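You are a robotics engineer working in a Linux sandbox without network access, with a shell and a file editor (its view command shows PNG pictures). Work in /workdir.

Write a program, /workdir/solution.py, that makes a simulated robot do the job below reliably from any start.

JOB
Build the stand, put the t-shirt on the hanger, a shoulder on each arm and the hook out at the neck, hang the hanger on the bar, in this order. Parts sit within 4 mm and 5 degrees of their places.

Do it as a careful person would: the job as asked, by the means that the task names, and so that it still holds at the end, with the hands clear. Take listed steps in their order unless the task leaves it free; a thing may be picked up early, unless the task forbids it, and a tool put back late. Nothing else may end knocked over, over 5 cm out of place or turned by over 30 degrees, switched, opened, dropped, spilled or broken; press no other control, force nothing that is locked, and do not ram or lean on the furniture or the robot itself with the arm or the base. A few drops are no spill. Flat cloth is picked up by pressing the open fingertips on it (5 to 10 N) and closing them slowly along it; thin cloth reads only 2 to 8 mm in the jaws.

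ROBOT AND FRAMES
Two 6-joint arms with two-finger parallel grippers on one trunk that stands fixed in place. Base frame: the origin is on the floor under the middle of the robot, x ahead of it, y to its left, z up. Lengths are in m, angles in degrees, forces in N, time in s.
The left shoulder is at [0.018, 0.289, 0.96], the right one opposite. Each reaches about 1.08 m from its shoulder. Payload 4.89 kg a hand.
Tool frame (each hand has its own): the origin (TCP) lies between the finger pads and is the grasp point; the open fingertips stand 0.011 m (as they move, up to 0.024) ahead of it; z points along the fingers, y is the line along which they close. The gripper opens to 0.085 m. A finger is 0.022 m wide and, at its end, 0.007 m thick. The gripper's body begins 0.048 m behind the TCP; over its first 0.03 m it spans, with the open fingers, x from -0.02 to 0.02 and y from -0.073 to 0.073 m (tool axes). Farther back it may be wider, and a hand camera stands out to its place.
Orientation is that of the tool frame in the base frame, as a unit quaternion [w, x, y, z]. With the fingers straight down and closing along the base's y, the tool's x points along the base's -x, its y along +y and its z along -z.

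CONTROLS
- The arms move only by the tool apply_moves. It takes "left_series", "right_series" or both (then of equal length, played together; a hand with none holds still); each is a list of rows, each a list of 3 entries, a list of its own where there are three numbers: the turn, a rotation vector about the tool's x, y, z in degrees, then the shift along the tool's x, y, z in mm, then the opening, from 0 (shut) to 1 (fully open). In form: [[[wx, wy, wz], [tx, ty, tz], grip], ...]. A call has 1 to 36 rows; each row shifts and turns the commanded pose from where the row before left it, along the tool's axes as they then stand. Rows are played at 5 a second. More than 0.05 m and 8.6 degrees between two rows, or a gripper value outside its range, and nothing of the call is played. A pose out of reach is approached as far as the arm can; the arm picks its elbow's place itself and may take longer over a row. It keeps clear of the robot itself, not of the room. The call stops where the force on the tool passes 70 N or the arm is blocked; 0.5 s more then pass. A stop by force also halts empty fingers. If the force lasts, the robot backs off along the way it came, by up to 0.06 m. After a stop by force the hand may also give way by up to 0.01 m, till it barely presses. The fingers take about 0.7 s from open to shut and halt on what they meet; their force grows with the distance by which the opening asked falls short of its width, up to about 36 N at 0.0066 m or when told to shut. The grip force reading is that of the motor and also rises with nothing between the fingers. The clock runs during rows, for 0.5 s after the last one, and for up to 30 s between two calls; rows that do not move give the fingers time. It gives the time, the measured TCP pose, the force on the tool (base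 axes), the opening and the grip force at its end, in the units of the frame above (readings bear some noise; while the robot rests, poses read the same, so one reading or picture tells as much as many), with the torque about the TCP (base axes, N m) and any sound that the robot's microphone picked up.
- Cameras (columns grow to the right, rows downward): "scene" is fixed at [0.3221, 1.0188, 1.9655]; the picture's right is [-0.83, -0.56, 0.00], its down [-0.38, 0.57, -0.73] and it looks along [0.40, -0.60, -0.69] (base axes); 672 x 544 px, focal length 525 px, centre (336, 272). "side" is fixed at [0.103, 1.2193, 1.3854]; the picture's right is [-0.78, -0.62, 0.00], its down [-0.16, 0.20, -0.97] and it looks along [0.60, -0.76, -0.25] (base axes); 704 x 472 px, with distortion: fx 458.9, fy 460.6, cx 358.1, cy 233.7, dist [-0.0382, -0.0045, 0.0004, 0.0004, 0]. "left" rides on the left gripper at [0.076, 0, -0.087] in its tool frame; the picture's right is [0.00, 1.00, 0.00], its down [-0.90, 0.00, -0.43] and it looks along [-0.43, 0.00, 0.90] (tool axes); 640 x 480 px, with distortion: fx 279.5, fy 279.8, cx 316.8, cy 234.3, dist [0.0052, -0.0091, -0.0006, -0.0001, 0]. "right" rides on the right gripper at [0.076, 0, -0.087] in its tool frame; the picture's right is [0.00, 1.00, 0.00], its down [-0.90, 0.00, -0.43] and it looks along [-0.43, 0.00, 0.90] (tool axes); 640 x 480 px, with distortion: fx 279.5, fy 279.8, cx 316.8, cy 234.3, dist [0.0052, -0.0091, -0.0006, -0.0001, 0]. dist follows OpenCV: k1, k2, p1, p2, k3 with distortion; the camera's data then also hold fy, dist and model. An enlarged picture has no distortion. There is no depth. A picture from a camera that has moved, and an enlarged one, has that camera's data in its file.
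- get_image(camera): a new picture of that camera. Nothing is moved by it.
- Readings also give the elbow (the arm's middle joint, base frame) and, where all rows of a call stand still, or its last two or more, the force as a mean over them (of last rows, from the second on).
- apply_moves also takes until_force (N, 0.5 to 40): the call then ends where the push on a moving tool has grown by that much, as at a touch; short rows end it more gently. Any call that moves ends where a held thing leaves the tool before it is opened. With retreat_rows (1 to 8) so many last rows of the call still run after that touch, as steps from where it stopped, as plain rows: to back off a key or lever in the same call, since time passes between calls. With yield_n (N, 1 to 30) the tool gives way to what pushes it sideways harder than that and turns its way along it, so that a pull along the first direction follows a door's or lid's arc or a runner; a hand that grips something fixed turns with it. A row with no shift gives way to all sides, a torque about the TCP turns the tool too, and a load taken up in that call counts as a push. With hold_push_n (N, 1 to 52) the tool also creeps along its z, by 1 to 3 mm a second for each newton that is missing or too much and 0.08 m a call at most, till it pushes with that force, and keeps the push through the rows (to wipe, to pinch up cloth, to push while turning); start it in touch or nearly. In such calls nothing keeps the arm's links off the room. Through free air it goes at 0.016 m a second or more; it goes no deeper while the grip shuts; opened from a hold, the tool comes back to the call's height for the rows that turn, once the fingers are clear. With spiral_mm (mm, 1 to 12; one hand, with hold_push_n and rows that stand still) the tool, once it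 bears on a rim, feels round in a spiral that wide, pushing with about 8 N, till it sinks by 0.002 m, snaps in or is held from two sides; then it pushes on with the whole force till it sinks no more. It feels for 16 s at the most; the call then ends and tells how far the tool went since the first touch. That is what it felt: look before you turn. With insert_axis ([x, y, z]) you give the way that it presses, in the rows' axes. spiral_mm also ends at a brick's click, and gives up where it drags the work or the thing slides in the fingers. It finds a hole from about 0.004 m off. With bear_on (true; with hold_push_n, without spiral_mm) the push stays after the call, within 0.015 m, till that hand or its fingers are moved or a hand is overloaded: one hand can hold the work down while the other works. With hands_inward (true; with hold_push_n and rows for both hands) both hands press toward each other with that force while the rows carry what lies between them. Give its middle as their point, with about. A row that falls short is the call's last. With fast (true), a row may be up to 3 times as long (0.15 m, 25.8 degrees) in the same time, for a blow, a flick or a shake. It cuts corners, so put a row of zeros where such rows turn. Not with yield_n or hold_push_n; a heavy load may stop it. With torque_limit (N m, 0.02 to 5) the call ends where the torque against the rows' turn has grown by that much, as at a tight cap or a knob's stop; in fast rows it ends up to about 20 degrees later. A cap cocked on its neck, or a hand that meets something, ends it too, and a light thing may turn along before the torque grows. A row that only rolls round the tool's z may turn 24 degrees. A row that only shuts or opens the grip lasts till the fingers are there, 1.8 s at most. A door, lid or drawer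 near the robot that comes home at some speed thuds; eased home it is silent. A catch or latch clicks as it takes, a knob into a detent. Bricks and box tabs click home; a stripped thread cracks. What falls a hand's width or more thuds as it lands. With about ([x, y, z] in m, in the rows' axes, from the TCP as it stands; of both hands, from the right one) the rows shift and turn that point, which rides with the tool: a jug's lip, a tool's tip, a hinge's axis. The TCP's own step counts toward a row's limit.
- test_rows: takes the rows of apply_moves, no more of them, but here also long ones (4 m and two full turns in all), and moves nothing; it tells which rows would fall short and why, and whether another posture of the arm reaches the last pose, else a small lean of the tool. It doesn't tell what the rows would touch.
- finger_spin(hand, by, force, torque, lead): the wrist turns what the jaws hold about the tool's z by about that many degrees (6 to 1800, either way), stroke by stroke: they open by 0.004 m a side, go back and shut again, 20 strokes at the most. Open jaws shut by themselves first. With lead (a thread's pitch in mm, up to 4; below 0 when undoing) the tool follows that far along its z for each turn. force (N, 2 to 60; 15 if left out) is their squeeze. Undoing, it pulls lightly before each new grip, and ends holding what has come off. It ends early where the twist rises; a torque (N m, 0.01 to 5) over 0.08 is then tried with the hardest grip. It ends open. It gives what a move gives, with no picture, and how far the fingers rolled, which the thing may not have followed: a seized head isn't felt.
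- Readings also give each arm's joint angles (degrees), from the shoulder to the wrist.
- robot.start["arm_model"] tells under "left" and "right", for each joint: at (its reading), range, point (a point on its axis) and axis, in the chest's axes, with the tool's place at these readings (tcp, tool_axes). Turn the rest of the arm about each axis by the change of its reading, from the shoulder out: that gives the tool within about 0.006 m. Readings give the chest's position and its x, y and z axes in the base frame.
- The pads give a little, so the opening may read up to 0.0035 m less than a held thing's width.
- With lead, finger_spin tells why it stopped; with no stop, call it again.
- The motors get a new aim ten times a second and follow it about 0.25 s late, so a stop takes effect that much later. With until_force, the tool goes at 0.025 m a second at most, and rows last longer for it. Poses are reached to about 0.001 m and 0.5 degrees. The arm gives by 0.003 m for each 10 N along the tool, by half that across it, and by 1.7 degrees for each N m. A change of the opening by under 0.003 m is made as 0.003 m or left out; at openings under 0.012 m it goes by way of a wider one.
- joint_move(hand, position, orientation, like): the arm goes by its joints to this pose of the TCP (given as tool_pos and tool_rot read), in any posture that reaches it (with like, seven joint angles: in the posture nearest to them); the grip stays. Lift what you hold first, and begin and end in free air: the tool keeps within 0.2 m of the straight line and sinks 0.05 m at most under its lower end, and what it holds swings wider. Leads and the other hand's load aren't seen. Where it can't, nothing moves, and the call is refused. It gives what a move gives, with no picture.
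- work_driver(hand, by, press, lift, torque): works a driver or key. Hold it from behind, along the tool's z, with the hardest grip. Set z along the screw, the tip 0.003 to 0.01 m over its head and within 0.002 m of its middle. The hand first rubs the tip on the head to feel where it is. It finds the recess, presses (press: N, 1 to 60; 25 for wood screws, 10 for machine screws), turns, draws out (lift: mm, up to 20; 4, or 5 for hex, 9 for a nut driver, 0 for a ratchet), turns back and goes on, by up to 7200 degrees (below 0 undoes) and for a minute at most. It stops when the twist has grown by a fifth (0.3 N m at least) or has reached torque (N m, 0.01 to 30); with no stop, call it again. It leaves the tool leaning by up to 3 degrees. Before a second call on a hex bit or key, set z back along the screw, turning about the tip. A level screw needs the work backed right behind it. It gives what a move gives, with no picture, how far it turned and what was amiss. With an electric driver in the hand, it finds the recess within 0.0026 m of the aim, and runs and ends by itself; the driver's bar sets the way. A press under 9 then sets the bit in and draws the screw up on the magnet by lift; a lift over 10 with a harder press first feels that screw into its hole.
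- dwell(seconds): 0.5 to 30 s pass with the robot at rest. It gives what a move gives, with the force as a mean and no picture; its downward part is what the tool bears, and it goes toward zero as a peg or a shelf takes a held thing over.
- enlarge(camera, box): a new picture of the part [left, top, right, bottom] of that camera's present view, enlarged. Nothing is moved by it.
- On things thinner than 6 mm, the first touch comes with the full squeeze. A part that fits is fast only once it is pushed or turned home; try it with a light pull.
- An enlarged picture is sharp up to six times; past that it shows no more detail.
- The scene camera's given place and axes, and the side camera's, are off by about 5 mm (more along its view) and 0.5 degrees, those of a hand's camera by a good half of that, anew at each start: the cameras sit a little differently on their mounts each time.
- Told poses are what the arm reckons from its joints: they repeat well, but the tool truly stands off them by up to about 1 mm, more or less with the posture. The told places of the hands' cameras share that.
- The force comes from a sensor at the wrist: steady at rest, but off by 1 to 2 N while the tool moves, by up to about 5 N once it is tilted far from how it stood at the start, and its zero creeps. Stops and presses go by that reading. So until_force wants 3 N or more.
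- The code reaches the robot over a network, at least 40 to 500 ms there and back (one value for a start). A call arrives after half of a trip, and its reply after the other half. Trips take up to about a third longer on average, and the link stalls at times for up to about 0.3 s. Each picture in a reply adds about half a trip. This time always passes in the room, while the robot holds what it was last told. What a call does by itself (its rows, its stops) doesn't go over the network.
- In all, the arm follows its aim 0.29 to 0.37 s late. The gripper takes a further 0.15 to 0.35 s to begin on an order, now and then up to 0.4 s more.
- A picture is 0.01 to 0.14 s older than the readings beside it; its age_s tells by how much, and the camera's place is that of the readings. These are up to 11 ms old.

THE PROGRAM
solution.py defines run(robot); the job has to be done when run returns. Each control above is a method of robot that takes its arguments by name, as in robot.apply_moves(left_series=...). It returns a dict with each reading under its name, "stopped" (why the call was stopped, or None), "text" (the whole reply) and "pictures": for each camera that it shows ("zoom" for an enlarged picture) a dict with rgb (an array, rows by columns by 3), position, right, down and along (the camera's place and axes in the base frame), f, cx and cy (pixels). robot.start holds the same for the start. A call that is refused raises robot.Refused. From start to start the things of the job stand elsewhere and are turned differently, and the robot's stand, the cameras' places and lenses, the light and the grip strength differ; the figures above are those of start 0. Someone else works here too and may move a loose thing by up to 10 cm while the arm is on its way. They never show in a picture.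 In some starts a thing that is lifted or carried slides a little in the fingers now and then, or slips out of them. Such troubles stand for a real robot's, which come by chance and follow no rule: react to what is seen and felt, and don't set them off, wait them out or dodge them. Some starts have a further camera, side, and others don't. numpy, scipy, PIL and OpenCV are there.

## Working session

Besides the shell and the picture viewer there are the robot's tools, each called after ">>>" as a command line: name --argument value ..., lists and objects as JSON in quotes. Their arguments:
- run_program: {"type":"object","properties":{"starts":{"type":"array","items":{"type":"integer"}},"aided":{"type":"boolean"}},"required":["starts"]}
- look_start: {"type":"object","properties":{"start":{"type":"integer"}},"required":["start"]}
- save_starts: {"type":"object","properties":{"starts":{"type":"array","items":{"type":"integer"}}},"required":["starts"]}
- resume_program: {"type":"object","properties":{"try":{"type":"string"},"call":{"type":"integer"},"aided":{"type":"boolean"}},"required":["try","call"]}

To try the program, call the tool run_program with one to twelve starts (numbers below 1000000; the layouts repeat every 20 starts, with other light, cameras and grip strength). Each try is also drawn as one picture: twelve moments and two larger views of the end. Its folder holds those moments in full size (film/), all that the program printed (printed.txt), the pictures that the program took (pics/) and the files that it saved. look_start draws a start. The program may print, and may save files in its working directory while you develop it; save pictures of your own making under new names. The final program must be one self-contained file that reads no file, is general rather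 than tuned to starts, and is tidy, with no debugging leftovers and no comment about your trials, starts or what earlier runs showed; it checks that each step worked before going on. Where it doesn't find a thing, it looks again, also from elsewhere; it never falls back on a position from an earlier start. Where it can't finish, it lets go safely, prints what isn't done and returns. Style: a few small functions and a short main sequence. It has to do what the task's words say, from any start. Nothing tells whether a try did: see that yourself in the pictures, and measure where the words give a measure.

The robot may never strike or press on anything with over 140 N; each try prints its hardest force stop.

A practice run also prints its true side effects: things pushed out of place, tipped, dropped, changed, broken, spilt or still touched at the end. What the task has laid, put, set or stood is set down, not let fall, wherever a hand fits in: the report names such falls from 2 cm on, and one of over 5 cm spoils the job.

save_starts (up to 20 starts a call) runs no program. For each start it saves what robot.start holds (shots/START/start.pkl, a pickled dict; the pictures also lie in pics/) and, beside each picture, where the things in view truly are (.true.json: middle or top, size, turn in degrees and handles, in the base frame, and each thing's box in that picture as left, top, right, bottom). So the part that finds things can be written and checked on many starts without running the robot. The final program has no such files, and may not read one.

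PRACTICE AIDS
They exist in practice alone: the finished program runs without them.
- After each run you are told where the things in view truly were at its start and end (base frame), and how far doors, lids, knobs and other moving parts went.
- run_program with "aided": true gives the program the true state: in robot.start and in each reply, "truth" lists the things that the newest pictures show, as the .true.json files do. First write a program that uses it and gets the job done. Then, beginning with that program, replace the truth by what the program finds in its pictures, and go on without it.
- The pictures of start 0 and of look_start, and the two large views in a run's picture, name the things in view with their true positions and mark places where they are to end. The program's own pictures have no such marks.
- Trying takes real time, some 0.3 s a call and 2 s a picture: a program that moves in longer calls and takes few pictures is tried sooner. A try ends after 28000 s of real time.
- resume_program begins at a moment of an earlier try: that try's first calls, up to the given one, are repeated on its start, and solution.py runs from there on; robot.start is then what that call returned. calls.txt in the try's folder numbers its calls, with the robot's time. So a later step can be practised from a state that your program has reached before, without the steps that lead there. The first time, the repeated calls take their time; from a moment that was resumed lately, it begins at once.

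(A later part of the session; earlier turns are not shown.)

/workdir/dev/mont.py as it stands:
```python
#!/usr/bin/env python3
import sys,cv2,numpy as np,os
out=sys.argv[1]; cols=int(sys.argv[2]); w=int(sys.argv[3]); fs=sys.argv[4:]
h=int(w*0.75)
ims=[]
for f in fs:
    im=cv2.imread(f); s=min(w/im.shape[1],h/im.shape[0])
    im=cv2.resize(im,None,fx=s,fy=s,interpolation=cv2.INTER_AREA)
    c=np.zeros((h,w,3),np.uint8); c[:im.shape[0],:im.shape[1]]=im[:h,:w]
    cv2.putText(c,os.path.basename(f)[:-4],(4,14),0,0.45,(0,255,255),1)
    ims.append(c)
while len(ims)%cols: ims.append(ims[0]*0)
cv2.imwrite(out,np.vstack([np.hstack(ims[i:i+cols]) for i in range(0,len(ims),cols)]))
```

```bash
cd /workdir && cat exp/dev.py exp/as2.py exp/sh12.py exp/sh13.py build.sh; cat dev/fake.py dev/patch.py
```

```text
import time, json
np.set_printoptions(precision=4, suppress=True, linewidth=200)
def truth(rig,name): return [t for t in rig.now.get('truth',[]) if t['name']==name]
def note(rig,m):
    with open('log.txt','a') as f: f.write(f"[{time.strftime('%H:%M:%S')} t={rig.now['clock']}] {m}\n")
def keep(rig,name,pic):
    cv2.imwrite(name+'.png',np.ascontiguousarray(pic['rgb'][...,::-1]))
    d={k:(np.asarray(v).tolist() if not isinstance(v,str) else v) for k,v in pic.items() if k!='rgb'}
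    d['tools']=[rig.pose(h).tolist() for h in HANDS]; d['truth']=rig.now.get('truth')
    json.dump(d,open(name+'.json','w'))
def layout(rig):
    b=[t for t in rig.robot.start['truth'] if t['name']=='rail base'][0]['centre']
    L=[(.857,.092),(.846,-.191),(.882,-.073),(.856,.036),(.903,.053),(.908,-.017),(.947,-.068),(.906,-.087),(.899,-.039),(.915,-.058),(.913,-.038),(.901,-.022),(.888,.003),(.927,-.067),(.897,.083),(.926,-.033),(.915,.01),(.91,-.022),(.916,-.052),(.939,-.061)]
    return int(np.argmin(np.linalg.norm(np.array(L)-b[:2],axis=1)))
EDGE=[.464,.468,.568,.528,.52,.524,.568,.552,.528,.572,.508,.528,.536,.56,.524,.524,.512,.524,.512,.57]
def looking(target, distance, yaw, lean, roll=0, up=0):
    """tool pose whose camera has the target `up` degrees above its axis"""
    T=tool([0,0,0],yaw,lean,roll); a=np.radians(25.5+up)
    T[:3,3]=np.array(target)-T[:3,:3]@(LENS+distance*np.array([-np.sin(a),0,np.cos(a)]))
    return T
NAMES={'joiner':'tube joiner','hook':'side hook','head':'post head','knob':'end knob','tube':'steel tube','bar':'top bar','hanger':'hanger'}
MID={'joiner':[0,0,.038],'hook':[.025,0,.0115],'head':[0,0,.036],'knob':[0,0,.016],'tube':[0,0,.1675],'bar':[0,0,.008],'hanger':[0,0,-.024]}
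import pickle
COUNT=[0]; RIG=[]; FITS=[]
def mm(v,d=0): return ','.join(f'{x:.{d}f}' for x in np.ravel(v)*1000)
def nearest(rig,kind,T):
    c=placed(T,MID[kind]); ts=truth(rig,NAMES[kind])
    if not ts: return 'unseen'
    t=min(ts,key=lambda t:np.linalg.norm(c-t['centre'])); return f"[{mm(c-t['centre'])}] y{t['yaw']:.0f} t{t['tilt']}"
_ef=edge_fit
def edge_fit(pics,T,solids,shifts,turns=(),trust=0.01):
    s,R=_ef(pics,T,solids,shifts,turns,trust); rig=RIG[0]; COUNT[0]+=1
    if 'DRY' not in globals(): pickle.dump(dict(pics=[{**{k:v for k,v in p.items() if k not in('rgb','clear')},'png':cv2.imencode('.jpg',p['rgb'],[1,96])[1]} for p in pics],T=T,solids=solids,shifts=shifts,turns=turns,R=R,score=s,truth=rig.now.get('truth'),
            tools=[rig.pose(h) for h in HANDS],held={h:p and (p.kind,p.pose) for h,p in rig.held.items()}),open(f'fit{COUNT[0]:03d}.pkl','wb'))
    FITS.append(f'#{COUNT[0]}:{s:.2f}')
    return s,R
_note=note
def note(rig,m): _note(rig,m+' '+' '.join(FITS)); FITS.clear()
_cp=compare
def compare(rig,hand,post,joint,end,play=0.014):
    m,e=_cp(rig,hand,post,joint,end,play); note(rig,f'  mouth [{mm(m-on_post(rig,post,joint.mouth),1)}] end [{mm((e-end)[:3,3],1)}] {angle_between(e,end):.1f}deg'); return m,e
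_in=inspect
def inspect(rig,hand,part):
    r=_in(rig,hand,part)
    if not any(np.linalg.norm(p.middle-part.middle)<0.025 for p in r):
        note(rig,f'  not at its place: {part.kind} {nearest(rig,part.kind,part.pose)} found {len(r)}'); keep(rig,f"miss{rig.now['clock']:.0f}",zoom_on(rig,hand,part.middle,0.9 if part.kind in LONG else 0.18))
    return r
_pk=pick
def pick(rig,hand,part,P,G):
    m=f'pick {hand} {part.kind} {part.score:.2f} err {nearest(rig,part.kind,part.pose)}'
    try: _pk(rig,hand,part,P,G)
    finally: note(rig,m+f' gap {rig.gap(hand)}')
_fi=feel_in
def feel_in(place,depth=0.01):
    rig=RIG[0]; hs=[]; t0=rig.torque('left')
    def pl(o,**how):
        h=place(o,**how)
        if 'options' in how: hs.append(h)
        return h
    try: return _fi(pl,depth)
    finally: note(rig,f"  pecks {mm(hs,1)}"+(f" dT {rig.torque('left')-t0}" if depth==0.007 else ''))
_lg=let_go
def let_go(rig,hand,away=None):
    if rig.held[hand] and away is None: FITS.append(f"home z {held_pose(rig,hand)[2,3]:.4f} F {rig.force(hand)}")
    _lg(rig,hand,away)
_po=press_on
def press_on(rig,hand,goal):
    z=rig.pose(hand)[2,3]; f=rig.force(hand); r=_po(rig,hand,goal); note(rig,f"  press {r} went {(z-rig.pose(hand)[2,3])*1000:.1f} F {rig.force(hand)-f}"); return r
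_mo=mount
def mount(rig,hand,joint):
    _mo(rig,hand,joint)
    if 'truth' in rig.now: rig.picture('scene')
    note(rig,f'== {hand} {joint.kind} '+nearest(rig,joint.kind,frame(on_post(rig,hand,joint.seat),turn(Z,90*SIDE[hand]))))
_ca=calibrate
def calibrate(rig,hand): _ca(rig,hand); note(rig,f"cal {mm(rig.mounts[hand],1)}")
_tr=travel
def travel(rig,hand,goal,opening=None,rest=0):
    try: _tr(rig,hand,goal,opening,rest)
    except Failed:
        note(rig,f"travel {hand} to {goal[:3,3]} {joints_for(hand,goal)} at {rig.joints(hand)}: {rig.now.get('text','')[:300]!r}"); raise
def print(*a): note(RIG[0],'!! '+' '.join(map(str,a)))
_Rig=Rig
class Rig(_Rig):
    def __init__(s,robot): _Rig.__init__(s,robot); RIG[:]=[s]
    def call(s,name,**a):
        r=_Rig.call(s,name,**a)
        if r.get('stopped') and 'until_force' not in a or 'heard' in r.get('text',''): note(s,f"   stop {str(r.get('stopped'))[:110]} {[l for l in r['text'].splitlines() if 'heard' in l]}")
        return r
def assembly_test(rig):
    try: build_stand(rig)
    except Failed as e: print('GAVE UP',e)
    for h in HANDS: park(rig,h)
    rig.picture('scene'); note(rig,'end '+' '.join(f"{t['name'].split()[-1]}[{mm(t['centre'])}]y{t['yaw']:.0f}t{t['tilt']}" for t in rig.now.get('truth',[]) if t['centre'][2]>1.1 or t['name']=='rail base'))
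def run(robot): assembly_test(Rig(robot))
NOSE=np.array([-0.166,-0.080]); TIP1=(0.184,-0.080)
def ring_way(rho):
    way=[[(-0.06,-0.126,45),(-0.11,-0.122,28)],[(-0.155,-0.080-rho+0.002,5)]]
    for d in (-25,-50,-75,-100):
        m=heading(d+90)[:2]; p=NOSE-rho*m-0.005*heading(d)[:2]
        way.append([(p[0],p[1],max(d,-90))])
    way.append([(-0.19,-0.035,-90),(-0.15,-0.012,-90)]); way.append([(-0.085,0.02,-75)])
    return way
def run(robot):
    rig=Rig(robot)
    n=layout(rig)
    #          kind az slide depth  a      b     rho
    kind,az,slide,deep,pa,pb,rho={
      0:('A',-90,0.035,0.010,0,-45,0.042), 11:('A',-90,0.035,0.010,-30,-20,0.047), 14:('A',-80,0.05,0.008,-15,-45,0.042), 15:('A',-90,0.02,0.012,-30,-45,0.047),
      16:('A',-80,0.04,0.006,-15,-10,0.040), 1:('A',-70,0.045,0.008,-30,-45,0.047), 3:('A',-100,0.035,0.008,0,-20,0.042),
      13:('T',-90,0.035,0.010,0.06,0.745,0.042), 18:('T',-80,0.02,0.010,0.075,0.75,0.047), 10:('T',-90,0.045,0.008,0.075,0.755,0.042),
      5:('T',-80,0.03,0.010,0.05,0.743,0.047), 12:('T',-70,0.035,0.008,0.09,0.76,0.042)}[n]
    log=open('log.txt','w')
    def note(m):
        s=shirt(rig); log.write(f"t={rig.now['clock']} {m} gaps {rig.gap('left')} {rig.gap('right')} F {rig.force('left')} {rig.force('right')} T {rig.now['left_torque']} neck {s['neck']} {[(t['yaw'],t['tilt']) for t in truth(rig,'hanger')]}\n"); log.flush()
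    base=truth(rig,'rail base')[0]['centre']; edge=EDGE[n]; y0=base[1]+0.01
    H0=hanger_frame(truth(rig,'hanger')[0]); p=np.array(shirt(rig)['corners'][0])
    if kind=='T': clear_table(rig,edge,y0)
    C=np.array([0.63,0.24,1.40]); F=heading(45); L=heading(135); roll=-150-(az+90)+180
    N=np.array([0.62,0.18,1.10]); T=tool([p[0],p[1],0.85],135)
    mv(rig,left=[tool([0.6,0.4,1.05],67),T],right=[tool([0.55,-0.1,1.15],30,45),tool(N-0.15*F,45,90)],grips={'left':0.6,'right':1})
    mv(rig,left=shifted(T,-0.106*Z)); rig.jaws('left',0,1)
    mv(rig,left=[shifted(T,0.15*Z),tool(C+[0,0.12,0],45,8),tool(C,-20,15,roll)],rest=6)
    rig.picture('right')
    d=wrap(az-yaw_of(np.array(shirt(rig)['neck'])-C-[0.002,0.008,0])); roll-=d
    mv(rig,left=tool(C,-20,15,roll),swing=4,rest=5)
    save('a',rig.picture('right')); note(f'a roll {roll}')
    N=np.array(shirt(rig)['neck']); along=unit(-0.45*L-0.89*Z); out=np.cross(along,F); out*=np.sign(out@-L)
    G=N+deep*F
    mv(rig,right=[tool(G-0.09*F,45,90,-25),tool(G-0.05*F,45,90,-25)],grips={'right':0.27}); save('b',rig.picture('right'))
    G2=G+slide*along+0.012*out-0.1*slide*F
    mv(rig,right=[tool(G,45,90,-25),tool(G+0.012*out,45,90,-25),tool(G2,45,90,-25)],step=0.015); save('c',rig.picture('right'))
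    rig.jaws('right',0,1); save('d',rig.picture('right')); note('grasp')
    if rig.gap('right')<0.0007: return
    span=np.linalg.norm(C-G2)-0.012
    GH=stem_grasp(H0); TH=H0@GH
    def fetch():
        mv(rig,left=[shifted(TH,[-0.12,0,0.2]),shifted(TH,0.05*Z)],grips={'left':0.35})
        mv(rig,left=TH,step=0.025); rig.jaws('left',0,1)
    def snap(name,M,size=0.6):
        save(name,rig.picture('right')); save(name+'l',rig.picture('left')); save(name+'s',zoom_on(rig,'scene',M,size))
        if 'side' in robot.start['pictures'] and kind=='A': save(name+'t',zoom_on(rig,'side',M,size))
        note(name)
    def both(TL,TR,**a):
        s=rig.move(left=TL,right=TR,**a)
        log.write(f"   {s} off L {rig.pose('left')[:3,3]-TL[-1][:3,3]} R {rig.pose('right')[:3,3]-TR[-1][:3,3]}\n")
        return s
    if kind=='A':
        P=np.array([0.47,-0.04,1.26]); TR=tool(P,45,pa,90)
        mv(rig,left=[tool([0.68,0.26,1.33],-20,15,roll),tool(P+0.26*F+0.03*L-0.1*Z,-20,15,0)],right=[tool([0.54,0.05,1.17],45,50,30),tool(P,45,15,90)])
        rig.jaws('left',0.6,1)
        mv(rig,left=tool([0.72,0.35,1.2],-10,10),right=TR)
        fetch()
        FLIP=np.diag([-1.0,1,-1,1])
        def hanger(point,uv,al):
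            u=F*np.cos(np.radians(al))+Z*np.sin(np.radians(al)); v=-F*np.sin(np.radians(al))+Z*np.cos(np.radians(al))
            return frame(np.array(point)-uv[0]*u-uv[1]*v,np.column_stack([u,v,np.cross(u,v)]))@FLIP@GH
        zt=TR[:3,2]; m=np.cross(zt,L); m*=np.sign(m@F)
        al=-155+pa*0.5; dd=-90+pa-al
        def nose(y,z): return hanger(P+y*m+z*zt,(0.166,-0.080),al)
        mv(rig,left=[shifted(TH,0.05*Z),tool([0.78,0.4,1.05],-20,45,-60),nose(0.12,0.04)])
        M=P+0.08*F-0.1*Z
        mv(rig,left=nose(0.036,0.016),step=0.03); snap('e',M)
        mv(rig,left=[nose(0.031,0.032),nose(0.02,0.045),nose(0,0.051)],step=0.01); snap('f',M)
        vb=-0.0975-0.006-0.024*np.sin(np.radians(dd))-0.009*np.cos(np.radians(dd))
        mv(rig,left=[hanger(P,(0.12,vb),al),hanger(P,(0.07,vb),al)],step=0.02); snap('g',M)
        mv(rig,left=hanger(P,(-0.01,vb),al),step=0.02); snap('h',M)
        way=ring_way(rho); als=[-100,-75,pb-10,pb-5,pb,pb*0.6,pb*0.3,0]; was=al
        for k,(st,a1) in enumerate(zip(way,als)):
            TL,TRs=[],[]
            for i,(u,v,d) in enumerate(st):
                a=was+(a1-was)*(i+1)/len(st); TL.append(hanger(P,(u,v),a)); TRs.append(tool(P,45,90+a+d,90))
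            was=a1
            s=both(TL,TRs,step=0.015,swing=7,rest=1); snap(f'i{k}',M)
            if s or rig.gap('right')<0.0007: return
            if k==2 and np.linalg.norm(rig.force('right'))<8: return
        rig.jaws('right',0.4,1)
        mv(rig,right=[shifted(rig.pose('right'),0.06*Z),tool([0.45,-0.28,1.3],45,40),tool([0.78,-0.25,1.15],95,60)],left=[shifted(rig.pose('left'),[0.01,0.02,0.0]),tool([0.58,0.15,1.35],-35,90),tool([0.58,0.2,1.35],-20,90)],rest=3)
        snap('z',np.array([0.58,0.2,1.15]),0.9)
        return
    de=-25; S,A=heading(de),heading(de+90); h,zh=pa,pb
    sk=0.10; wide=np.sqrt(span**2-sk**2)-0.01
    Q=np.array([edge+0.06,0.02,0.72]); top=min(base[0]-0.11-Q[0],0.2)
    def lay(s,z,f):
        R=Q+s*S+(z+0.024)*Z
        return tool(Q+(s+sk*f)*S+wide*A+(0.024+max(z-sk*(1-f),0.03))*Z,-50,30,30-60*f),tool(R,de+90,20)
    W=[lay(top-0.03,0.52,0),lay(top+0.01,0.36,0),lay(top,top+0.06,0),lay(top/2,top/2+h+0.02,0.4),lay(0,h,1)]
    mv(rig,left=[tool([0.68,0.3,1.33],-30,20,roll),W[0][0]],right=[tool([0.64,0.05,1.17],60,55,-10),W[0][1]],rest=3)
    save('es',zoom_on(rig,'scene',Q+[0.1,0.1,0.3],0.9))
    mv(rig,left=[q[0] for q in W[1:]],right=[q[1] for q in W[1:]],step=0.03)
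    rig.jaws('left',0.6,1)
    mv(rig,left=[shifted(W[-1][0],[-0.01,0.04,0.06]),tool([0.7,0.42,1.0],0)])
    fetch()
    def flat(s,l,a,z=zh): return flat_hanger(Q+s*S+l*A+(z-0.72)*Z,TIP1,de+a)
    M=Q+0.04*S+0.06*A+0.03*Z
    start=flat(-0.06,0.03,30)@GH
    mv(rig,left=[shifted(TH,0.05*Z),tool([0.7,0.4,0.95],50),shifted(start,[-0.02,0.08,0.08]),start]); snap('e',M)
    mv(rig,left=[flat(0.03,0.045,30)@GH,flat(0.085,0.09,45)@GH],step=0.02); snap('f',M)
    H3,H4=flat(0.105,0.17,62),flat(0.12,0.26,75); up=0.72+h+0.024-zh
    mv(rig,left=H3@GH,right=tool(at(H3,0.03,-0.115,up*0.85),de+90,25),step=0.02); snap('g',M)
    mv(rig,left=H4@GH,right=tool(at(H4,-0.06,-0.125,0.04),de+90,30),step=0.02); snap('h',M)
    H=flat(0.14,0.26,75,0.81)
    for k,st in enumerate(ring_way(rho)):
        TRs=[tool(at(H,u,v,-0.004+0.02*(d==45)+0.025*(k>5)),min(75,de+75+d),55 if k<7 else 35) for u,v,d in st]
        s=both([H@GH]*len(st),TRs,step=0.015,swing=7,rest=1); snap(f'i{k}',M)
        if s or rig.gap('right')<0.0007: return
        if k==2 and np.linalg.norm(rig.force('right'))<8: return
    rig.jaws('right',0.4,1); T=rig.pose('left')
    mv(rig,right=[shifted(rig.pose('right'),[-0.02,-0.03,0.08]),tool([edge+0.02,y0-0.25,1.0],50,25)]); snap('y',M)
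    mv(rig,left=[shifted(T,0.15*Z),tool([0.6,0.22,1.15],90,30),tool([0.6,0.22,1.3],30,70),tool([0.6,0.2,1.35],-20,90)],right=[tool([0.5,-0.25,1.0],50,45)]*2+[tool([0.6,-0.25,1.15],70,60),tool([0.78,-0.25,1.15],95,60)],rest=3)
    snap('z',np.array([0.58,0.2,1.15]),0.9)
def shirt(rig): return truth(rig,'t-shirt')[0]
def tell(rig,m):
    s=truth(rig,'t-shirt'); note(rig,f"{m} gaps {rig.gap('left')} {rig.gap('right')} F {rig.force('left')} {rig.force('right')} Tq {rig.now['right_torque']} neck {s and s[0]['neck']} own {s and s[0]['own_corners'][2:]} {[(t['yaw'],t['tilt']) for t in truth(rig,'hanger')]}")
def mv(rig,**a):
    for h in HANDS:
        if h in a:
            at=rig.pose(h)
            for T in (a[h] if isinstance(a[h],list) else [a[h]]):
                for s in np.linspace(0.1,1,6):
                    q=joints_for(h,blend(at,T,s))
                    if slack(q)<0: raise Failed(f'{h} no reach {q} {T[:3,3]}')
                at=T
    s=rig.move(**{'step':0.048,'swing':8.5,**a})
    if s: raise Failed(s)
NOSE=np.array([0.166,0,-0.104]); APEX=np.array([0,0,-0.011]); ARMDIR=unit([0.17,0,-0.076])
def shirt_test(rig,n):
    lat,deep,tau,psi_end,tau_end,top={1:(.010,.012,20,95,0,42),10:(.014,.012,20,85,0,48),11:(.007,.016,20,95,-15,48),16:(.010,.020,20,85,-15,52),
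        5:(.010,.012,12,105,0,48),12:(.014,.018,20,95,0,52),13:(.010,.006,20,80,0,45),18:(.007,.012,12,95,0,55)}.get(n,(.01,.012,20,95,0,45))
    f=85; F,L=heading(f),heading(f+90)
    def hold(point,local,psi,tau):
        R=turn(F,-tau)@turn(Z,f-180)@turn(Y,psi); return frame(point-R@local,R)@np.linalg.inv(rig.held['right'].pose)
    def snap(name,M,cams=('right','scene'),size=0.6):
        for c in cams: keep(rig,f'{name}_{c}',rig.picture(c) if c in HANDS else zoom_on(rig,c,M,size))
        tell(rig,name)
    survey(rig)
    for h in HANDS: calibrate(rig,h); park(rig,h)
    t=truth(rig,'hanger') or [t for t in rig.robot.start['truth'] if t['name']=='hanger']; t=t[0]
    H=frame(np.r_[t['centre'][:2],HANGER_HEIGHT]+0.024*heading(t['yaw']+90),turn(Z,t['yaw']+180)@turn(X,90))
    seen=[p for p in rig.loose if p.kind=='hanger']
    note(rig,f"hanger seen {[(p.score,(p.pose-H)[:3,3],angle_between(p.pose,H)) for p in seen]}")
    if not seen or np.linalg.norm((seen[0].pose-H)[:3,3])>0.015 or angle_between(seen[0].pose,H)>5: rig.loose=[p for p in rig.loose if p.kind!='hanger']+[Part('hanger',H)]
    fetch_hanger(rig)
    D=STEM_GRIP@rig.held['right'].pose; note(rig,f"in hand {D[:3,3]} {np.degrees(Rotation.from_matrix(D[:3,:3]).as_rotvec())}")
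    p=np.array([t for t in rig.robot.start['truth'] if t['name']=='t-shirt'][0]['corners'][0])
    C=np.array([0.58,0.15,1.39]); N=C+0.064*heading(f-135)-0.316*Z
    view=lambda N,d: sighting(N,0.24,f+d,75,110,5)
    travel(rig,'right',view(N,-45))
    T=tool([p[0],p[1],0.85],135); travel(rig,'left',T,0.6)
    mv(rig,left=shifted(T,-0.106*Z)); rig.jaws('left',0,1)
    top_pose=lambda d: tool(C,f-65+d,15,22)
    mv(rig,left=[shifted(T,0.15*Z),tool(C+[0,0.22,0],70,8),top_pose(0)],rest=8)
    rig.picture('right')
    d=wrap(f-135-yaw_of(np.array(shirt(rig)['neck'])-C)); note(rig,f'turn {d}')
    if abs(d)>8: mv(rig,left=top_pose(d),swing=4,rest=6)
    else: d=0
    TL0=top_pose(d)
    for attempt in range(2):
        snap(f'a{attempt}',N,('right',)); mv(rig,right=view(N,-22),rest=1); snap(f'b{attempt}',N,('right',))
        N=np.array(shirt(rig)['neck']); up=Z*np.cos(np.radians(25))+L*np.sin(np.radians(25)); lf=np.cross(up,F)
        at=lambda a,s,l: N+a*F+s*up+l*lf
        mv(rig,right=[hold(at(-0.11,0.05,lat),NOSE,135,tau/2),hold(at(-0.045,0.03,lat),NOSE,145,tau)]); snap(f'c{attempt}',N,('scene','left'),0.35)
        mv(rig,right=[hold(at(deep,0,lat),NOSE,145,tau),hold(at(deep+0.006,-0.015,lat-0.012),NOSE,140,tau)],step=0.015); snap(f'd{attempt}',N,('scene','left'),0.35)
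        E=at(-0.005,-0.058,0)
        mv(rig,right=[hold(at(deep+0.012,-0.06,lat-0.008),NOSE,128,tau),hold(E-0.015*Z,APEX+0.135*ARMDIR,118,tau*0.6)],step=0.015); snap(f'e{attempt}',N,('scene','right'),0.45)
        def sleeve(S,r,el): return frame(S+r*(F*np.cos(np.radians(el))+Z*np.sin(np.radians(el))),turn(L,(90-el)*0.2)@TL0[:3,:3])
        S1=E-0.02*Z-0.03*F; S2=E-0.08*F+0.02*Z
        mv(rig,right=[hold(S1,APEX+0.07*ARMDIR,(118+psi_end)/2,tau_end),hold(S2,APEX,psi_end,tau_end)],left=[sleeve(S1,0.39,70),sleeve(S2,0.40,psi_end-42)],step=0.02); snap(f'f{attempt}',S2)
        S=np.array([0.56,-0.2,1.21]); r=0.44; psi=55; el=psi-36
        f0=rig.force('left')
        mv(rig,right=hold(S,APEX,psi,0),left=sleeve(S,r,el),step=0.03); snap(f'g{attempt}',S+0.15*F,('right','scene','side'),0.8)
        pull=lambda: np.linalg.norm(rig.force('left')-f0)
        while pull()<top-3 and r<0.75 and rig.gap('left')>0.0007:
            if r>0.535 and pull()<4: break
            r+=0.05 if pull()<10 else 0.03 if pull()<top-15 else 0.012
            mv(rig,left=sleeve(S,r,el),step=0.02); tell(rig,f'r {r:.3f}')
        if pull()>15: break
        if rig.gap('left')<0.0007 or attempt: return
        mv(rig,right=[hold(S2,APEX,psi_end,0),hold(E-0.12*F+0.12*Z,NOSE,130,0),view(N,-45)],left=[sleeve(S2,0.38,60),TL0,TL0],rest=6); lat=0.02-lat+0.002
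    M=S+0.15*F; snap('h',M,('right','scene','side'))
    mv(rig,right=hold(S,APEX,el+22,0),swing=4); snap('i',M,('right','scene','side'))
    mv(rig,right=hold(S+0.03*Z,APEX,0,0),left=sleeve(S+0.03*Z,r,el),swing=4); snap('j',M,('right','scene','side'))
    S=S+0.03*Z
    mv(rig,left=[sleeve(S,0.42,5),sleeve(S,0.30,-15)],step=0.03); snap('k',M,('right','scene','side'),0.8)
    rig.jaws('left',0.6,1)
    mv(rig,left=[shifted(rig.pose('left'),[0,0.07,0.05]),tool([0.5,0.4,1.3],-40,40)],right=[hold(S+[0.08,0.1,0.03],APEX,0,0)]*2,rest=3); snap('z',S+[0.08,0.1,-0.15],('right','left','scene','side'),0.9)
_run=run
def run(robot):
    rig=Rig(robot); n=layout(rig)
    if n in (0,4,6,19): return _run(robot)
    RIG.append(rig)
    try: shirt_test(rig,n)
    except Failed as e: note(rig,f'!! {e}')
#!/bin/bash
# usage: build.sh exp.py  -> solution.py = src/*.py + exp
cd /workdir; cat src/[a-y]_*.py > solution.py; echo >> solution.py; echo >> solution.py; cat "$@" >> solution.py; python3 -m py_compile solution.py
"""kinematic dry run of solution.py: python3 dev/fake.py START"""
import sys,pickle,json,glob,numpy as np,os,time
src=open('/workdir/solution.py').read(); G={}; exec(compile(src,'solution.py','exec'),G)
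from scipy.spatial.transform import Rotation
os.makedirs('/tmp/fk',exist_ok=True); os.chdir('/tmp/fk')
if os.path.exists('log.txt'): os.remove('log.txt')
G['keep']=lambda *a: None
if os.path.exists('/workdir/dev/patch.py'): exec(open('/workdir/dev/patch.py').read(),G)
class Fake:
    class Refused(Exception): pass
    def __init__(s,n):
        s.n=n
        s.start=pickle.load(open(f'/workdir/shots/{n}/start.pkl','rb'))
        th={}
        for f in glob.glob(f'/workdir/shots/{n}/pics/*.true.json'):
            for x in json.load(open(f))['things']: th[(x['name'],tuple(x['centre']))]=x
        s.start['truth']=list(th.values()); s.now=dict(s.start); s.now['text']=''
        for t in s.start['truth']:
            if t['name']=='t-shirt': t['neck']=[0.627,0.178,1.085]
        s.T={h:G['Rig'](s).pose(h) for h in ('left','right')}; s.calls=0; s.width={'left':0.002,'right':0.002}
    def apply_moves(s,**a):
        s.calls+=1
        for h in s.T:
            for w,t,g in a.get(h+'_series',[]):
                assert np.linalg.norm(w)<8.6*(3 if a.get('fast') else 1)+1e-6 and np.linalg.norm(t)<50*(3 if a.get('fast') else 1)+1e-6
                s.T[h]=s.T[h]@G['frame'](np.array(t)/1000,Rotation.from_rotvec(np.radians(w)).as_matrix())
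                s.now[h+'_finger_gap']=max(s.width[h],g*0.085)
            if a.get(h+'_series') and a.get('insert_axis'): s.T[h]=s.T[h]@G['frame'](np.array(a['insert_axis'])*G.get('SINK',0.013))
            q=G['joints_for'](h,s.T[h])
            if G['slack'](q)<0: sys.stderr.write(f'{s.n} {h} t={s.now["clock"]} bad {q}\n')
            x,y,z,w=Rotation.from_matrix(s.T[h][:3,:3]).as_quat()
            s.now[h+'_tool_rot']=[w,x,y,z]; s.now[h+'_tool_pos']=list(s.T[h][:3,3])
            if q is not None: s.now[h+'_joint angles']=list(np.insert(q,2,0))
        s.now['clock']=round(s.now['clock']+0.7+0.2*max(len(a.get(h+'_series',[])) for h in s.T),1)
        return dict(s.now)
    def dwell(s,seconds): s.now['clock']+=seconds; return dict(s.now)
    def get_image(s,camera): return dict(s.now,pictures=s.start['pictures'])
    def enlarge(s,camera,box): return dict(s.now,pictures={'zoom':s.start['pictures'][camera]})
np.set_printoptions(precision=3,suppress=True,linewidth=200)
for n in sys.argv[1:]:
    import io,contextlib,traceback
    buf=io.StringIO(); r=Fake(int(n)); t0=time.time()
    try:
        with contextlib.redirect_stdout(buf): G['run'](r)
        print(n,'ok',r.now['clock'],'calls',r.calls,'cpu',round(time.time()-t0),buf.getvalue()[-600:])
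    except Exception as e:
        print(n,buf.getvalue()[-600:]); tb=traceback.extract_tb(e.__traceback__); print(" > ".join(f"{f.name}:{f.lineno}" for f in tb[1:]), repr(e)[:200])
NAMES={'joiner':'tube joiner','hook':'side hook','head':'post head','knob':'end knob','tube':'steel tube','bar':'top bar','eye':'top bar','hanger':'hanger'}
def true_parts(th):
    out=[]
    for kind,name in list(NAMES.items())[:6]:
        for t in th:
            if t['name']!=name: continue
            c=np.array(t['centre']); y=t['yaw']
            if kind=='tube': T=frame(c,turn(Z,wrap(y+90,180)))@frame(-0.1675*X,turn(Y,90))
            elif kind=='bar': T=frame(c-0.008*Z,turn(Z,y))
            elif kind=='hook': T=frame([*(c-0.025*heading(y))[:2],TABLE],turn(Z,y))@RESTS[kind][0]
            elif kind=='knob': T=frame([*(c+0.016*heading(y))[:2],TABLE],turn(Z,y+180))@RESTS[kind][0]
            else: T=frame([*c[:2],TABLE])
            out.append(Part(kind,T))
    return out
class _V:
    def __init__(s,*a): s.share={'cloth':np.zeros((9,9))}
    def figure(s,*a): return 0,0
    def peak(s,*a):
        b=[t for t in TH if t['name']=='rail base'][0]; return 1,frame([*b['centre'][:2],0.732],turn(Z,b['yaw']+180))
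    def point(s,p): c=[t for t in TH if t['name']=='t-shirt'][0]['centre']; return np.array([[c[0]+a,c[1]+b,0.732] for a in (-.05,0,.05) for b in (-.06,0,.06)])
TopView=_V
_survey=survey; _inspect=inspect
def survey(rig,attempt=0):
    global TH,small_parts,rods
    TH=rig.robot.start['truth']; parts=rig.loose or true_parts(TH)
    small_parts=lambda v:[p for p in rig.loose or parts if p.kind not in LONG]; rods=lambda v:[p for p in rig.loose or parts if p.kind in LONG]
    _survey(rig,attempt)
def edge_fit(pics,T,*a,**k): return 1,T
class _F: cost=0
def _ls(f,x,**a): r=_F(); r.x=x; return r
class optimize: least_squares=staticmethod(_ls)
def clear_of(*a): return None
_co=close_on
def close_on(rig,hand,kind,T):
    rig.robot.width[hand]=0.0075 if kind=='hook' and abs(rig.pose(hand)[2,2])<0.5 else WIDTH[kind]
    _co(rig,hand,kind,T)
    G=np.linalg.inv(rig.held[hand].pose); print(f'{kind[:2]}{hand[0].upper()}{G[2,3]*1000:.0f}/{np.degrees(np.arccos(np.clip(-G[2,2],-1,1))):.0f}'+('r' if G[2,0]>0.5 else ''),end=' ')
_sd=set_down
def set_down(rig,hand): print('RELAY',end=' '); _sd(rig,hand)
def press_on(*a): return True
DRY=1
def slide_home(rig,hand,place,way): place(way); let_go(rig,hand)
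_tv=two_views
def two_views(rig,hand,point):
    r=_tv(rig,hand,point); print('v'+'/'.join(f"{yaw_of(point-p['position']):.0f}^{np.degrees(np.arcsin(unit(p['position']-point)[2])):.0f}" for p in r),end=' '); return r
def zoom_on(rig,camera,point,size): return camera_at(rig,camera,rig.pose(camera))


def note_hanger(rig,view): pass
if 'tell' in globals():
    import builtins; print=builtins.print
    def tell(rig,m):
        print(m,[round(slack(rig.joints(h))) for h in HANDS],end=' ')
        r=Room(rig,'right',load=NOTHING); c=r.clearances(rig.joints('right')).min(1)
        if c.min()<0.01: print('CLOSE',c.round(3),end=' ')
    def note(rig,m):
        if '!!' in m: print(m)
    def shirt(rig): return {'neck':np.array([0.58,0.15,1.39])+0.064*heading(-50)-0.316*Z}
    def keep(*a): pass
    _force=Rig.force
    Rig.force=lambda s,h: np.array([0,max(0,np.linalg.norm(s.pose('left')[:3,3]-s.pose('right')[:3,3])-0.42)*200,0])
```

```bash
cd /workdir && cat dev/g.sh dev/lib.py dev/upright.py && ls runs | tail -30 | tr '\n' ' ' && ls runs/017_start11 && R=runs/017_start && dev/g.sh 4 480 ${R}11/a.png ${R}11/b.png ${R}11/c.png ${R}11/d.png ${R}1/a.png ${R}1/b.png ${R}1/c.png ${R}1/d.png ${R}3/a.png ${R}3/b.png ${R}3/c.png ${R}3/d.png
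```

```text
#!/bin/bash
# montage with gamma: g.sh cols width files -> /tmp/m1.png
python3 /workdir/dev/mont.py /tmp/m1.png "$@"
python3 -c "
import cv2,numpy as np
im=cv2.imread('/tmp/m1.png'); cv2.imwrite('/tmp/m1.png',(255*(im/255.)**0.6).astype(np.uint8))"
import glob
for f in sorted(glob.glob('/workdir/src/[a-y]_*.py')): exec(compile(open(f).read(),f,'exec'))
import json, pickle, os, sys, time
np.set_printoptions(precision=4,suppress=True,linewidth=180)
def loadpic(path):
    p=json.load(open(path[:-4]+'.json')); p={k:(np.array(v) if isinstance(v,list) else v) for k,v in p.items()}
    p['rgb']=cv2.imread(path)[...,::-1].copy(); return p
def wr(name,im,gamma=1):
    im=np.asarray(im)
    if im.dtype==bool: im=im*255
    if gamma!=1: im=255*(im/255.)**gamma
    im=np.clip(im,0,255).astype(np.uint8)
    cv2.imwrite(name,im[...,::-1] if im.ndim==3 else im)
def ortho(pic,centre,size,z,px=0.0005,yaw=0):
    """top view: image up = +x (rotated by yaw), image left = +y"""
    nx,ny=int(size[0]/px),int(size[1]/px)
    i,j=np.mgrid[:nx,:ny]
    P=np.array([centre[0],centre[1],z])+((nx/2-i)*px)[...,None]*heading(yaw)+((ny/2-j)*px)[...,None]*heading(yaw+90)
    uv=project(pic,P).astype(np.float32)
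    return cv2.remap(pic['rgb'],uv[...,0],uv[...,1],cv2.INTER_CUBIC)
def loadrun(path,hand=None):
    p=json.load(open(path[:-4]+'.json')); tr=p.pop('truth'); p={k:(np.array(v) if isinstance(v,list) else v) for k,v in p.items()}
    p['rgb']=cv2.imread(path)[...,::-1].copy(); p['truth']=tr
    k=int(np.argmin([np.linalg.norm(placed(T,LENS)-p['position']) for T in p['tools']])); p['tool']=p['tools'][k]; p['hand']=HANDS[k]
    p['clear']=clear_of(p,carried(p['tool'],np.vstack([HAND_BALLS[[2,5,6,7]],finger_balls(p.get('gaps',[0.085]*2)[k])]))); return p
def tr(p,name): return [t for t in p['truth'] if t['name']==name]
NAMES={'joiner':'tube joiner','hook':'side hook','head':'post head','knob':'end knob','tube':'steel tube','bar':'top bar'}
def alltruth(pics):
    return list({(t['name'],tuple(t['centre'])):t for p in pics for t in p['truth']}.values())
def overlay(p,T,solids,col=(0,255,0),im=None):
    im=(255*(p['rgb']/255.)**0.7).astype(np.uint8).copy() if im is None else im
    for u in project(p,outline(p['position'],T,solids)[0]): cv2.circle(im,tuple(np.round(u).astype(int)),1,col,-1)
    return im
def sheet(ims,cols,w,name='/tmp/m1.png'):
    ims=[cv2.resize(i,(w,w*3//4),interpolation=cv2.INTER_AREA) for i in ims]; ims+=[ims[0]*0]*(-len(ims)%cols)
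    wr(name,np.vstack([np.hstack(ims[k:k+cols]) for k in range(0,len(ims),cols)]))
exec(open('/workdir/dev/lib.py').read())
def load(path):
    p=json.load(open(path+'.json')); trth=p.pop('truth'); p={k:(np.array(v) if isinstance(v,list) else v) for k,v in p.items()}
    p['rgb']=cv2.imread(path+'.png')[...,::-1].copy(); p['truth']=trth
    p['neck']=np.array([t['neck'] for t in trth if t['name']=='t-shirt'][0]); return p
def upright(p,M,size=(0.16,0.24),px=0.0005,gamma=0.5):
    """vertical plane through M facing the camera"""
    d=unit((M-p['position'])*[1,1,0]); r=np.cross(d,Z)
    i,j=np.mgrid[:int(size[1]/px),:int(size[0]/px)]
    P=M+((j*px-size[0]/2)[...,None])*r+((size[1]/2-i*px)[...,None])*Z
    uv=project(p,P).astype(np.float32)
    im=(255*(cv2.remap(p['rgb'],uv[...,0],uv[...,1],cv2.INTER_CUBIC)/255.)**gamma).astype(np.uint8).copy()
    el=np.degrees(np.arcsin(unit(M-p['position'])[2]))
    cv2.putText(im,f'az {yaw_of(d):.0f} el {el:.0f}',(5,20),0,0.6,(255,255,0),1)
    cv2.circle(im,(im.shape[1]//2,im.shape[0]//2),3,(0,255,0),1)
    return im
018_start59 019_start131 019_start21 019_start24 019_start46 019_start73 019_start99 020_start21 021_start1 021_start10 021_start11 021_start12 021_start13 021_start16 021_start18 021_start20 021_start24 021_start26 021_start5 021_start59 022_start1 022_start10 022_start11 022_start12 022_start13 022_start16 022_start20 022_start24 022_start26 022_start5 a.png
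b.png
c.png
calls.txt
d.png
e.png
el.png
es.png
et.png
f.png
film.png
fl.png
fs.png
ft.png
g.png
gl.png
gs.png
gt.png
h.png
hl.png
hs.png
ht.png
i0.png
i0l.png
i0s.png
i0t.png
i1.png
i1l.png
i1s.png
i1t.png
i2.png
i2l.png
i2s.png
i2t.png
i3.png
i3l.png
i3s.png
i3t.png
i4.png
i4l.png
i4s.png
i4t.png
i5.png
i5l.png
i5s.png
i5t.png
i6.png
i6l.png
i6s.png
i6t.png
log.txt
printed.txt
solution.py
```

View /tmp/m1.png

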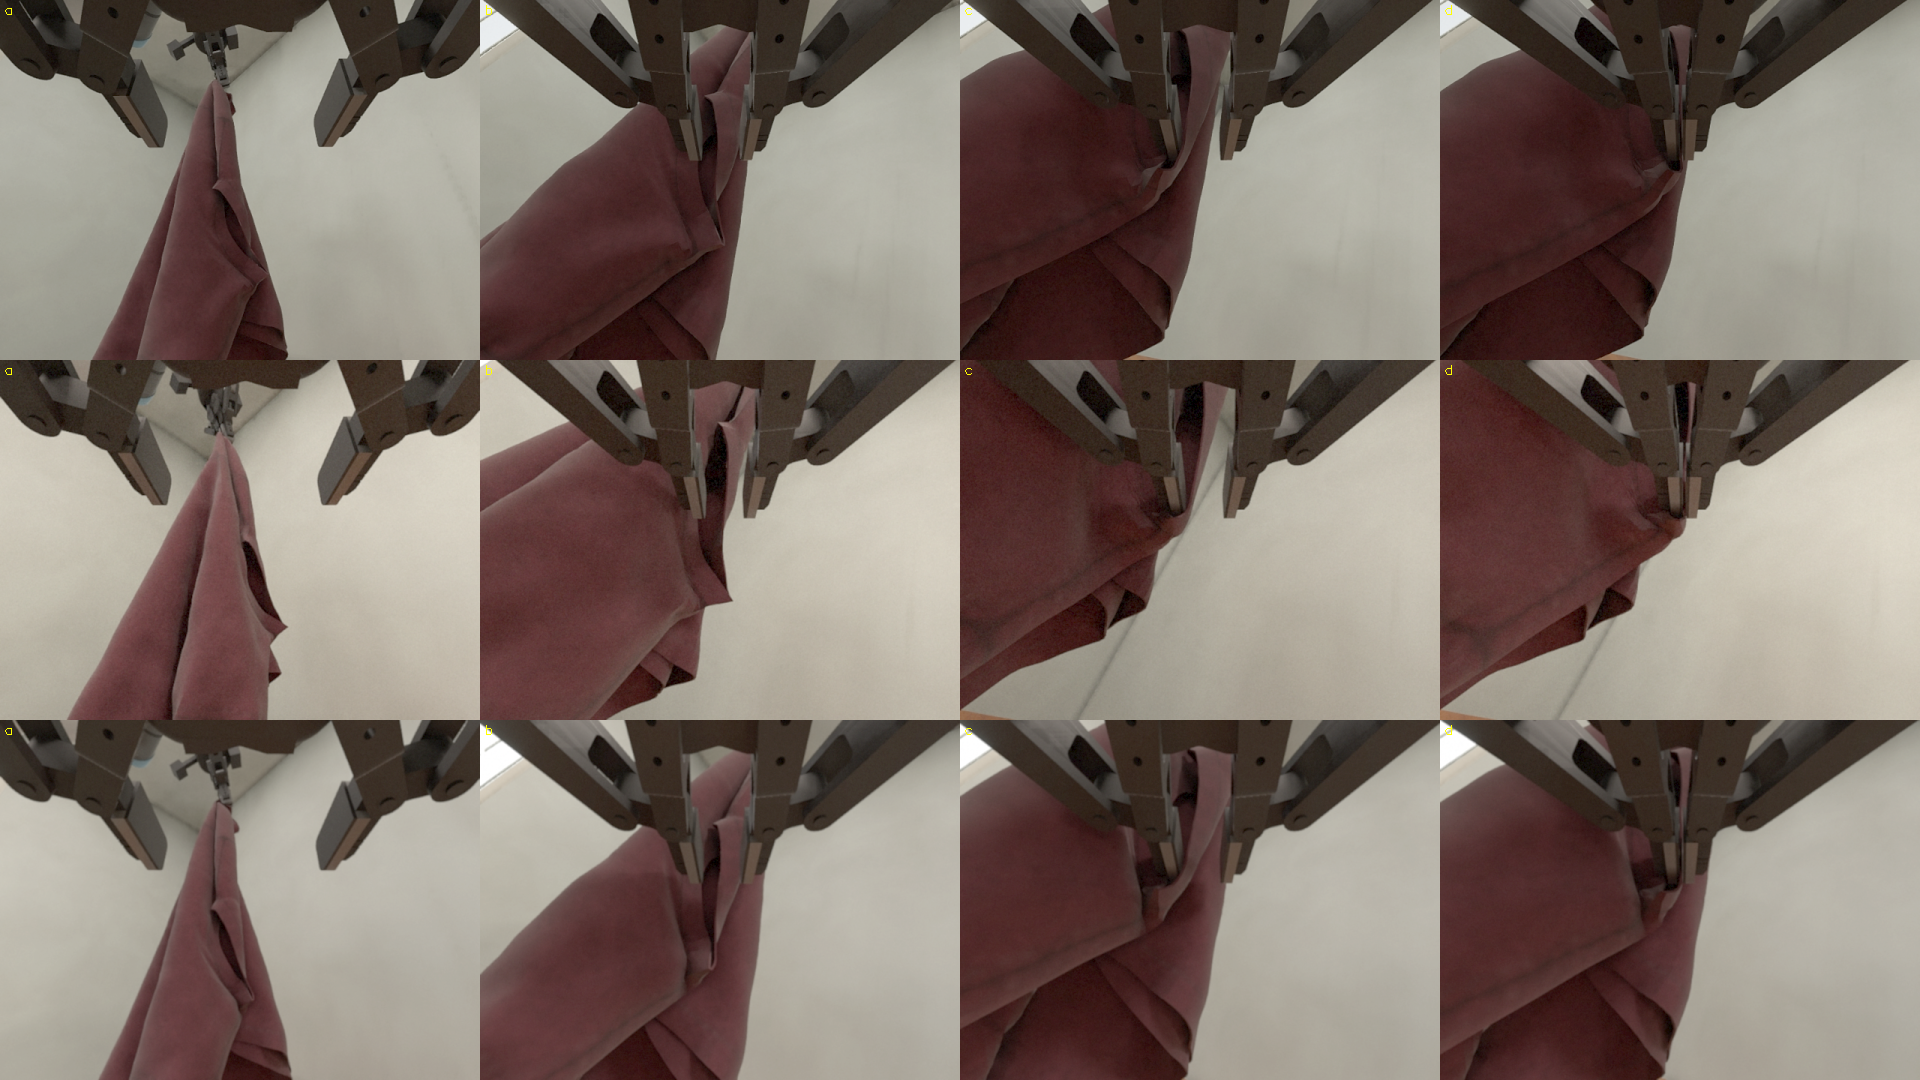

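```bash
cd /workdir && R=runs/017_start && dev/g.sh 4 480 ${R}11/e.png ${R}11/el.png ${R}11/f.png ${R}11/g.png ${R}1/e.png ${R}1/el.png ${R}1/f.png ${R}1/g.png ${R}11/es.png ${R}11/et.png ${R}1/es.png ${R}11/ht.png; grep -n "def save" -A6 exp/common.py
```

```text
8:def save(name,pic):
9-    im=pic['rgb']
10-    if pic['down'][2]>0.2: im=im[::-1,::-1]
11-    cv2.imwrite(name+'.png',np.ascontiguousarray(im[...,::-1]))
12-def pinch(rig,hand,p,yaw,lean=0,opening=0.5):
13-    T=tool([p[0],p[1],0.85],yaw,lean)
14-    rig.go(hand,[T,shifted(T,-0.095*Z)],grips={hand:opening})[ WARN:0@0.051] global loadsave.cpp:275 findDecoder imread_('runs/017_start1/f.png'): can't open/read file: check file path/integrity
Traceback (most recent call last):
  File "/workdir/dev/mont.py", line 7, in <module>
    im=cv2.imread(f); s=min(w/im.shape[1],h/im.shape[0])
                              ^^^^^^^^
AttributeError: 'NoneType' object has no attribute 'shape'
```

```bash
cd /workdir && R=runs/017_start && ls ${R}1 ${R}15 ${R}16 ${R}0 | tr '\n' ' '; dev/g.sh 4 480 ${R}11/e.png ${R}11/el.png ${R}11/f.png ${R}11/g.png ${R}1/e.png ${R}1/el.png ${R}11/h.png ${R}11/i1.png ${R}11/es.png ${R}11/et.png ${R}1/es.png ${R}11/ht.png && echo ok
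```

```text
runs/017_start0: a.png b.png c.png calls.txt d.png e.png el.png es.png et.png film.png log.txt printed.txt solution.py  runs/017_start1: a.png b.png c.png calls.txt d.png e.png el.png es.png et.png film.png log.txt printed.txt solution.py  runs/017_start15: a.png b.png c.png calls.txt d.png e.png el.png es.png et.png film.png log.txt printed.txt solution.py  runs/017_start16: a.png b.png c.png calls.txt d.png e.png el.png es.png et.png film.png log.txt printed.txt solution.py ok
```

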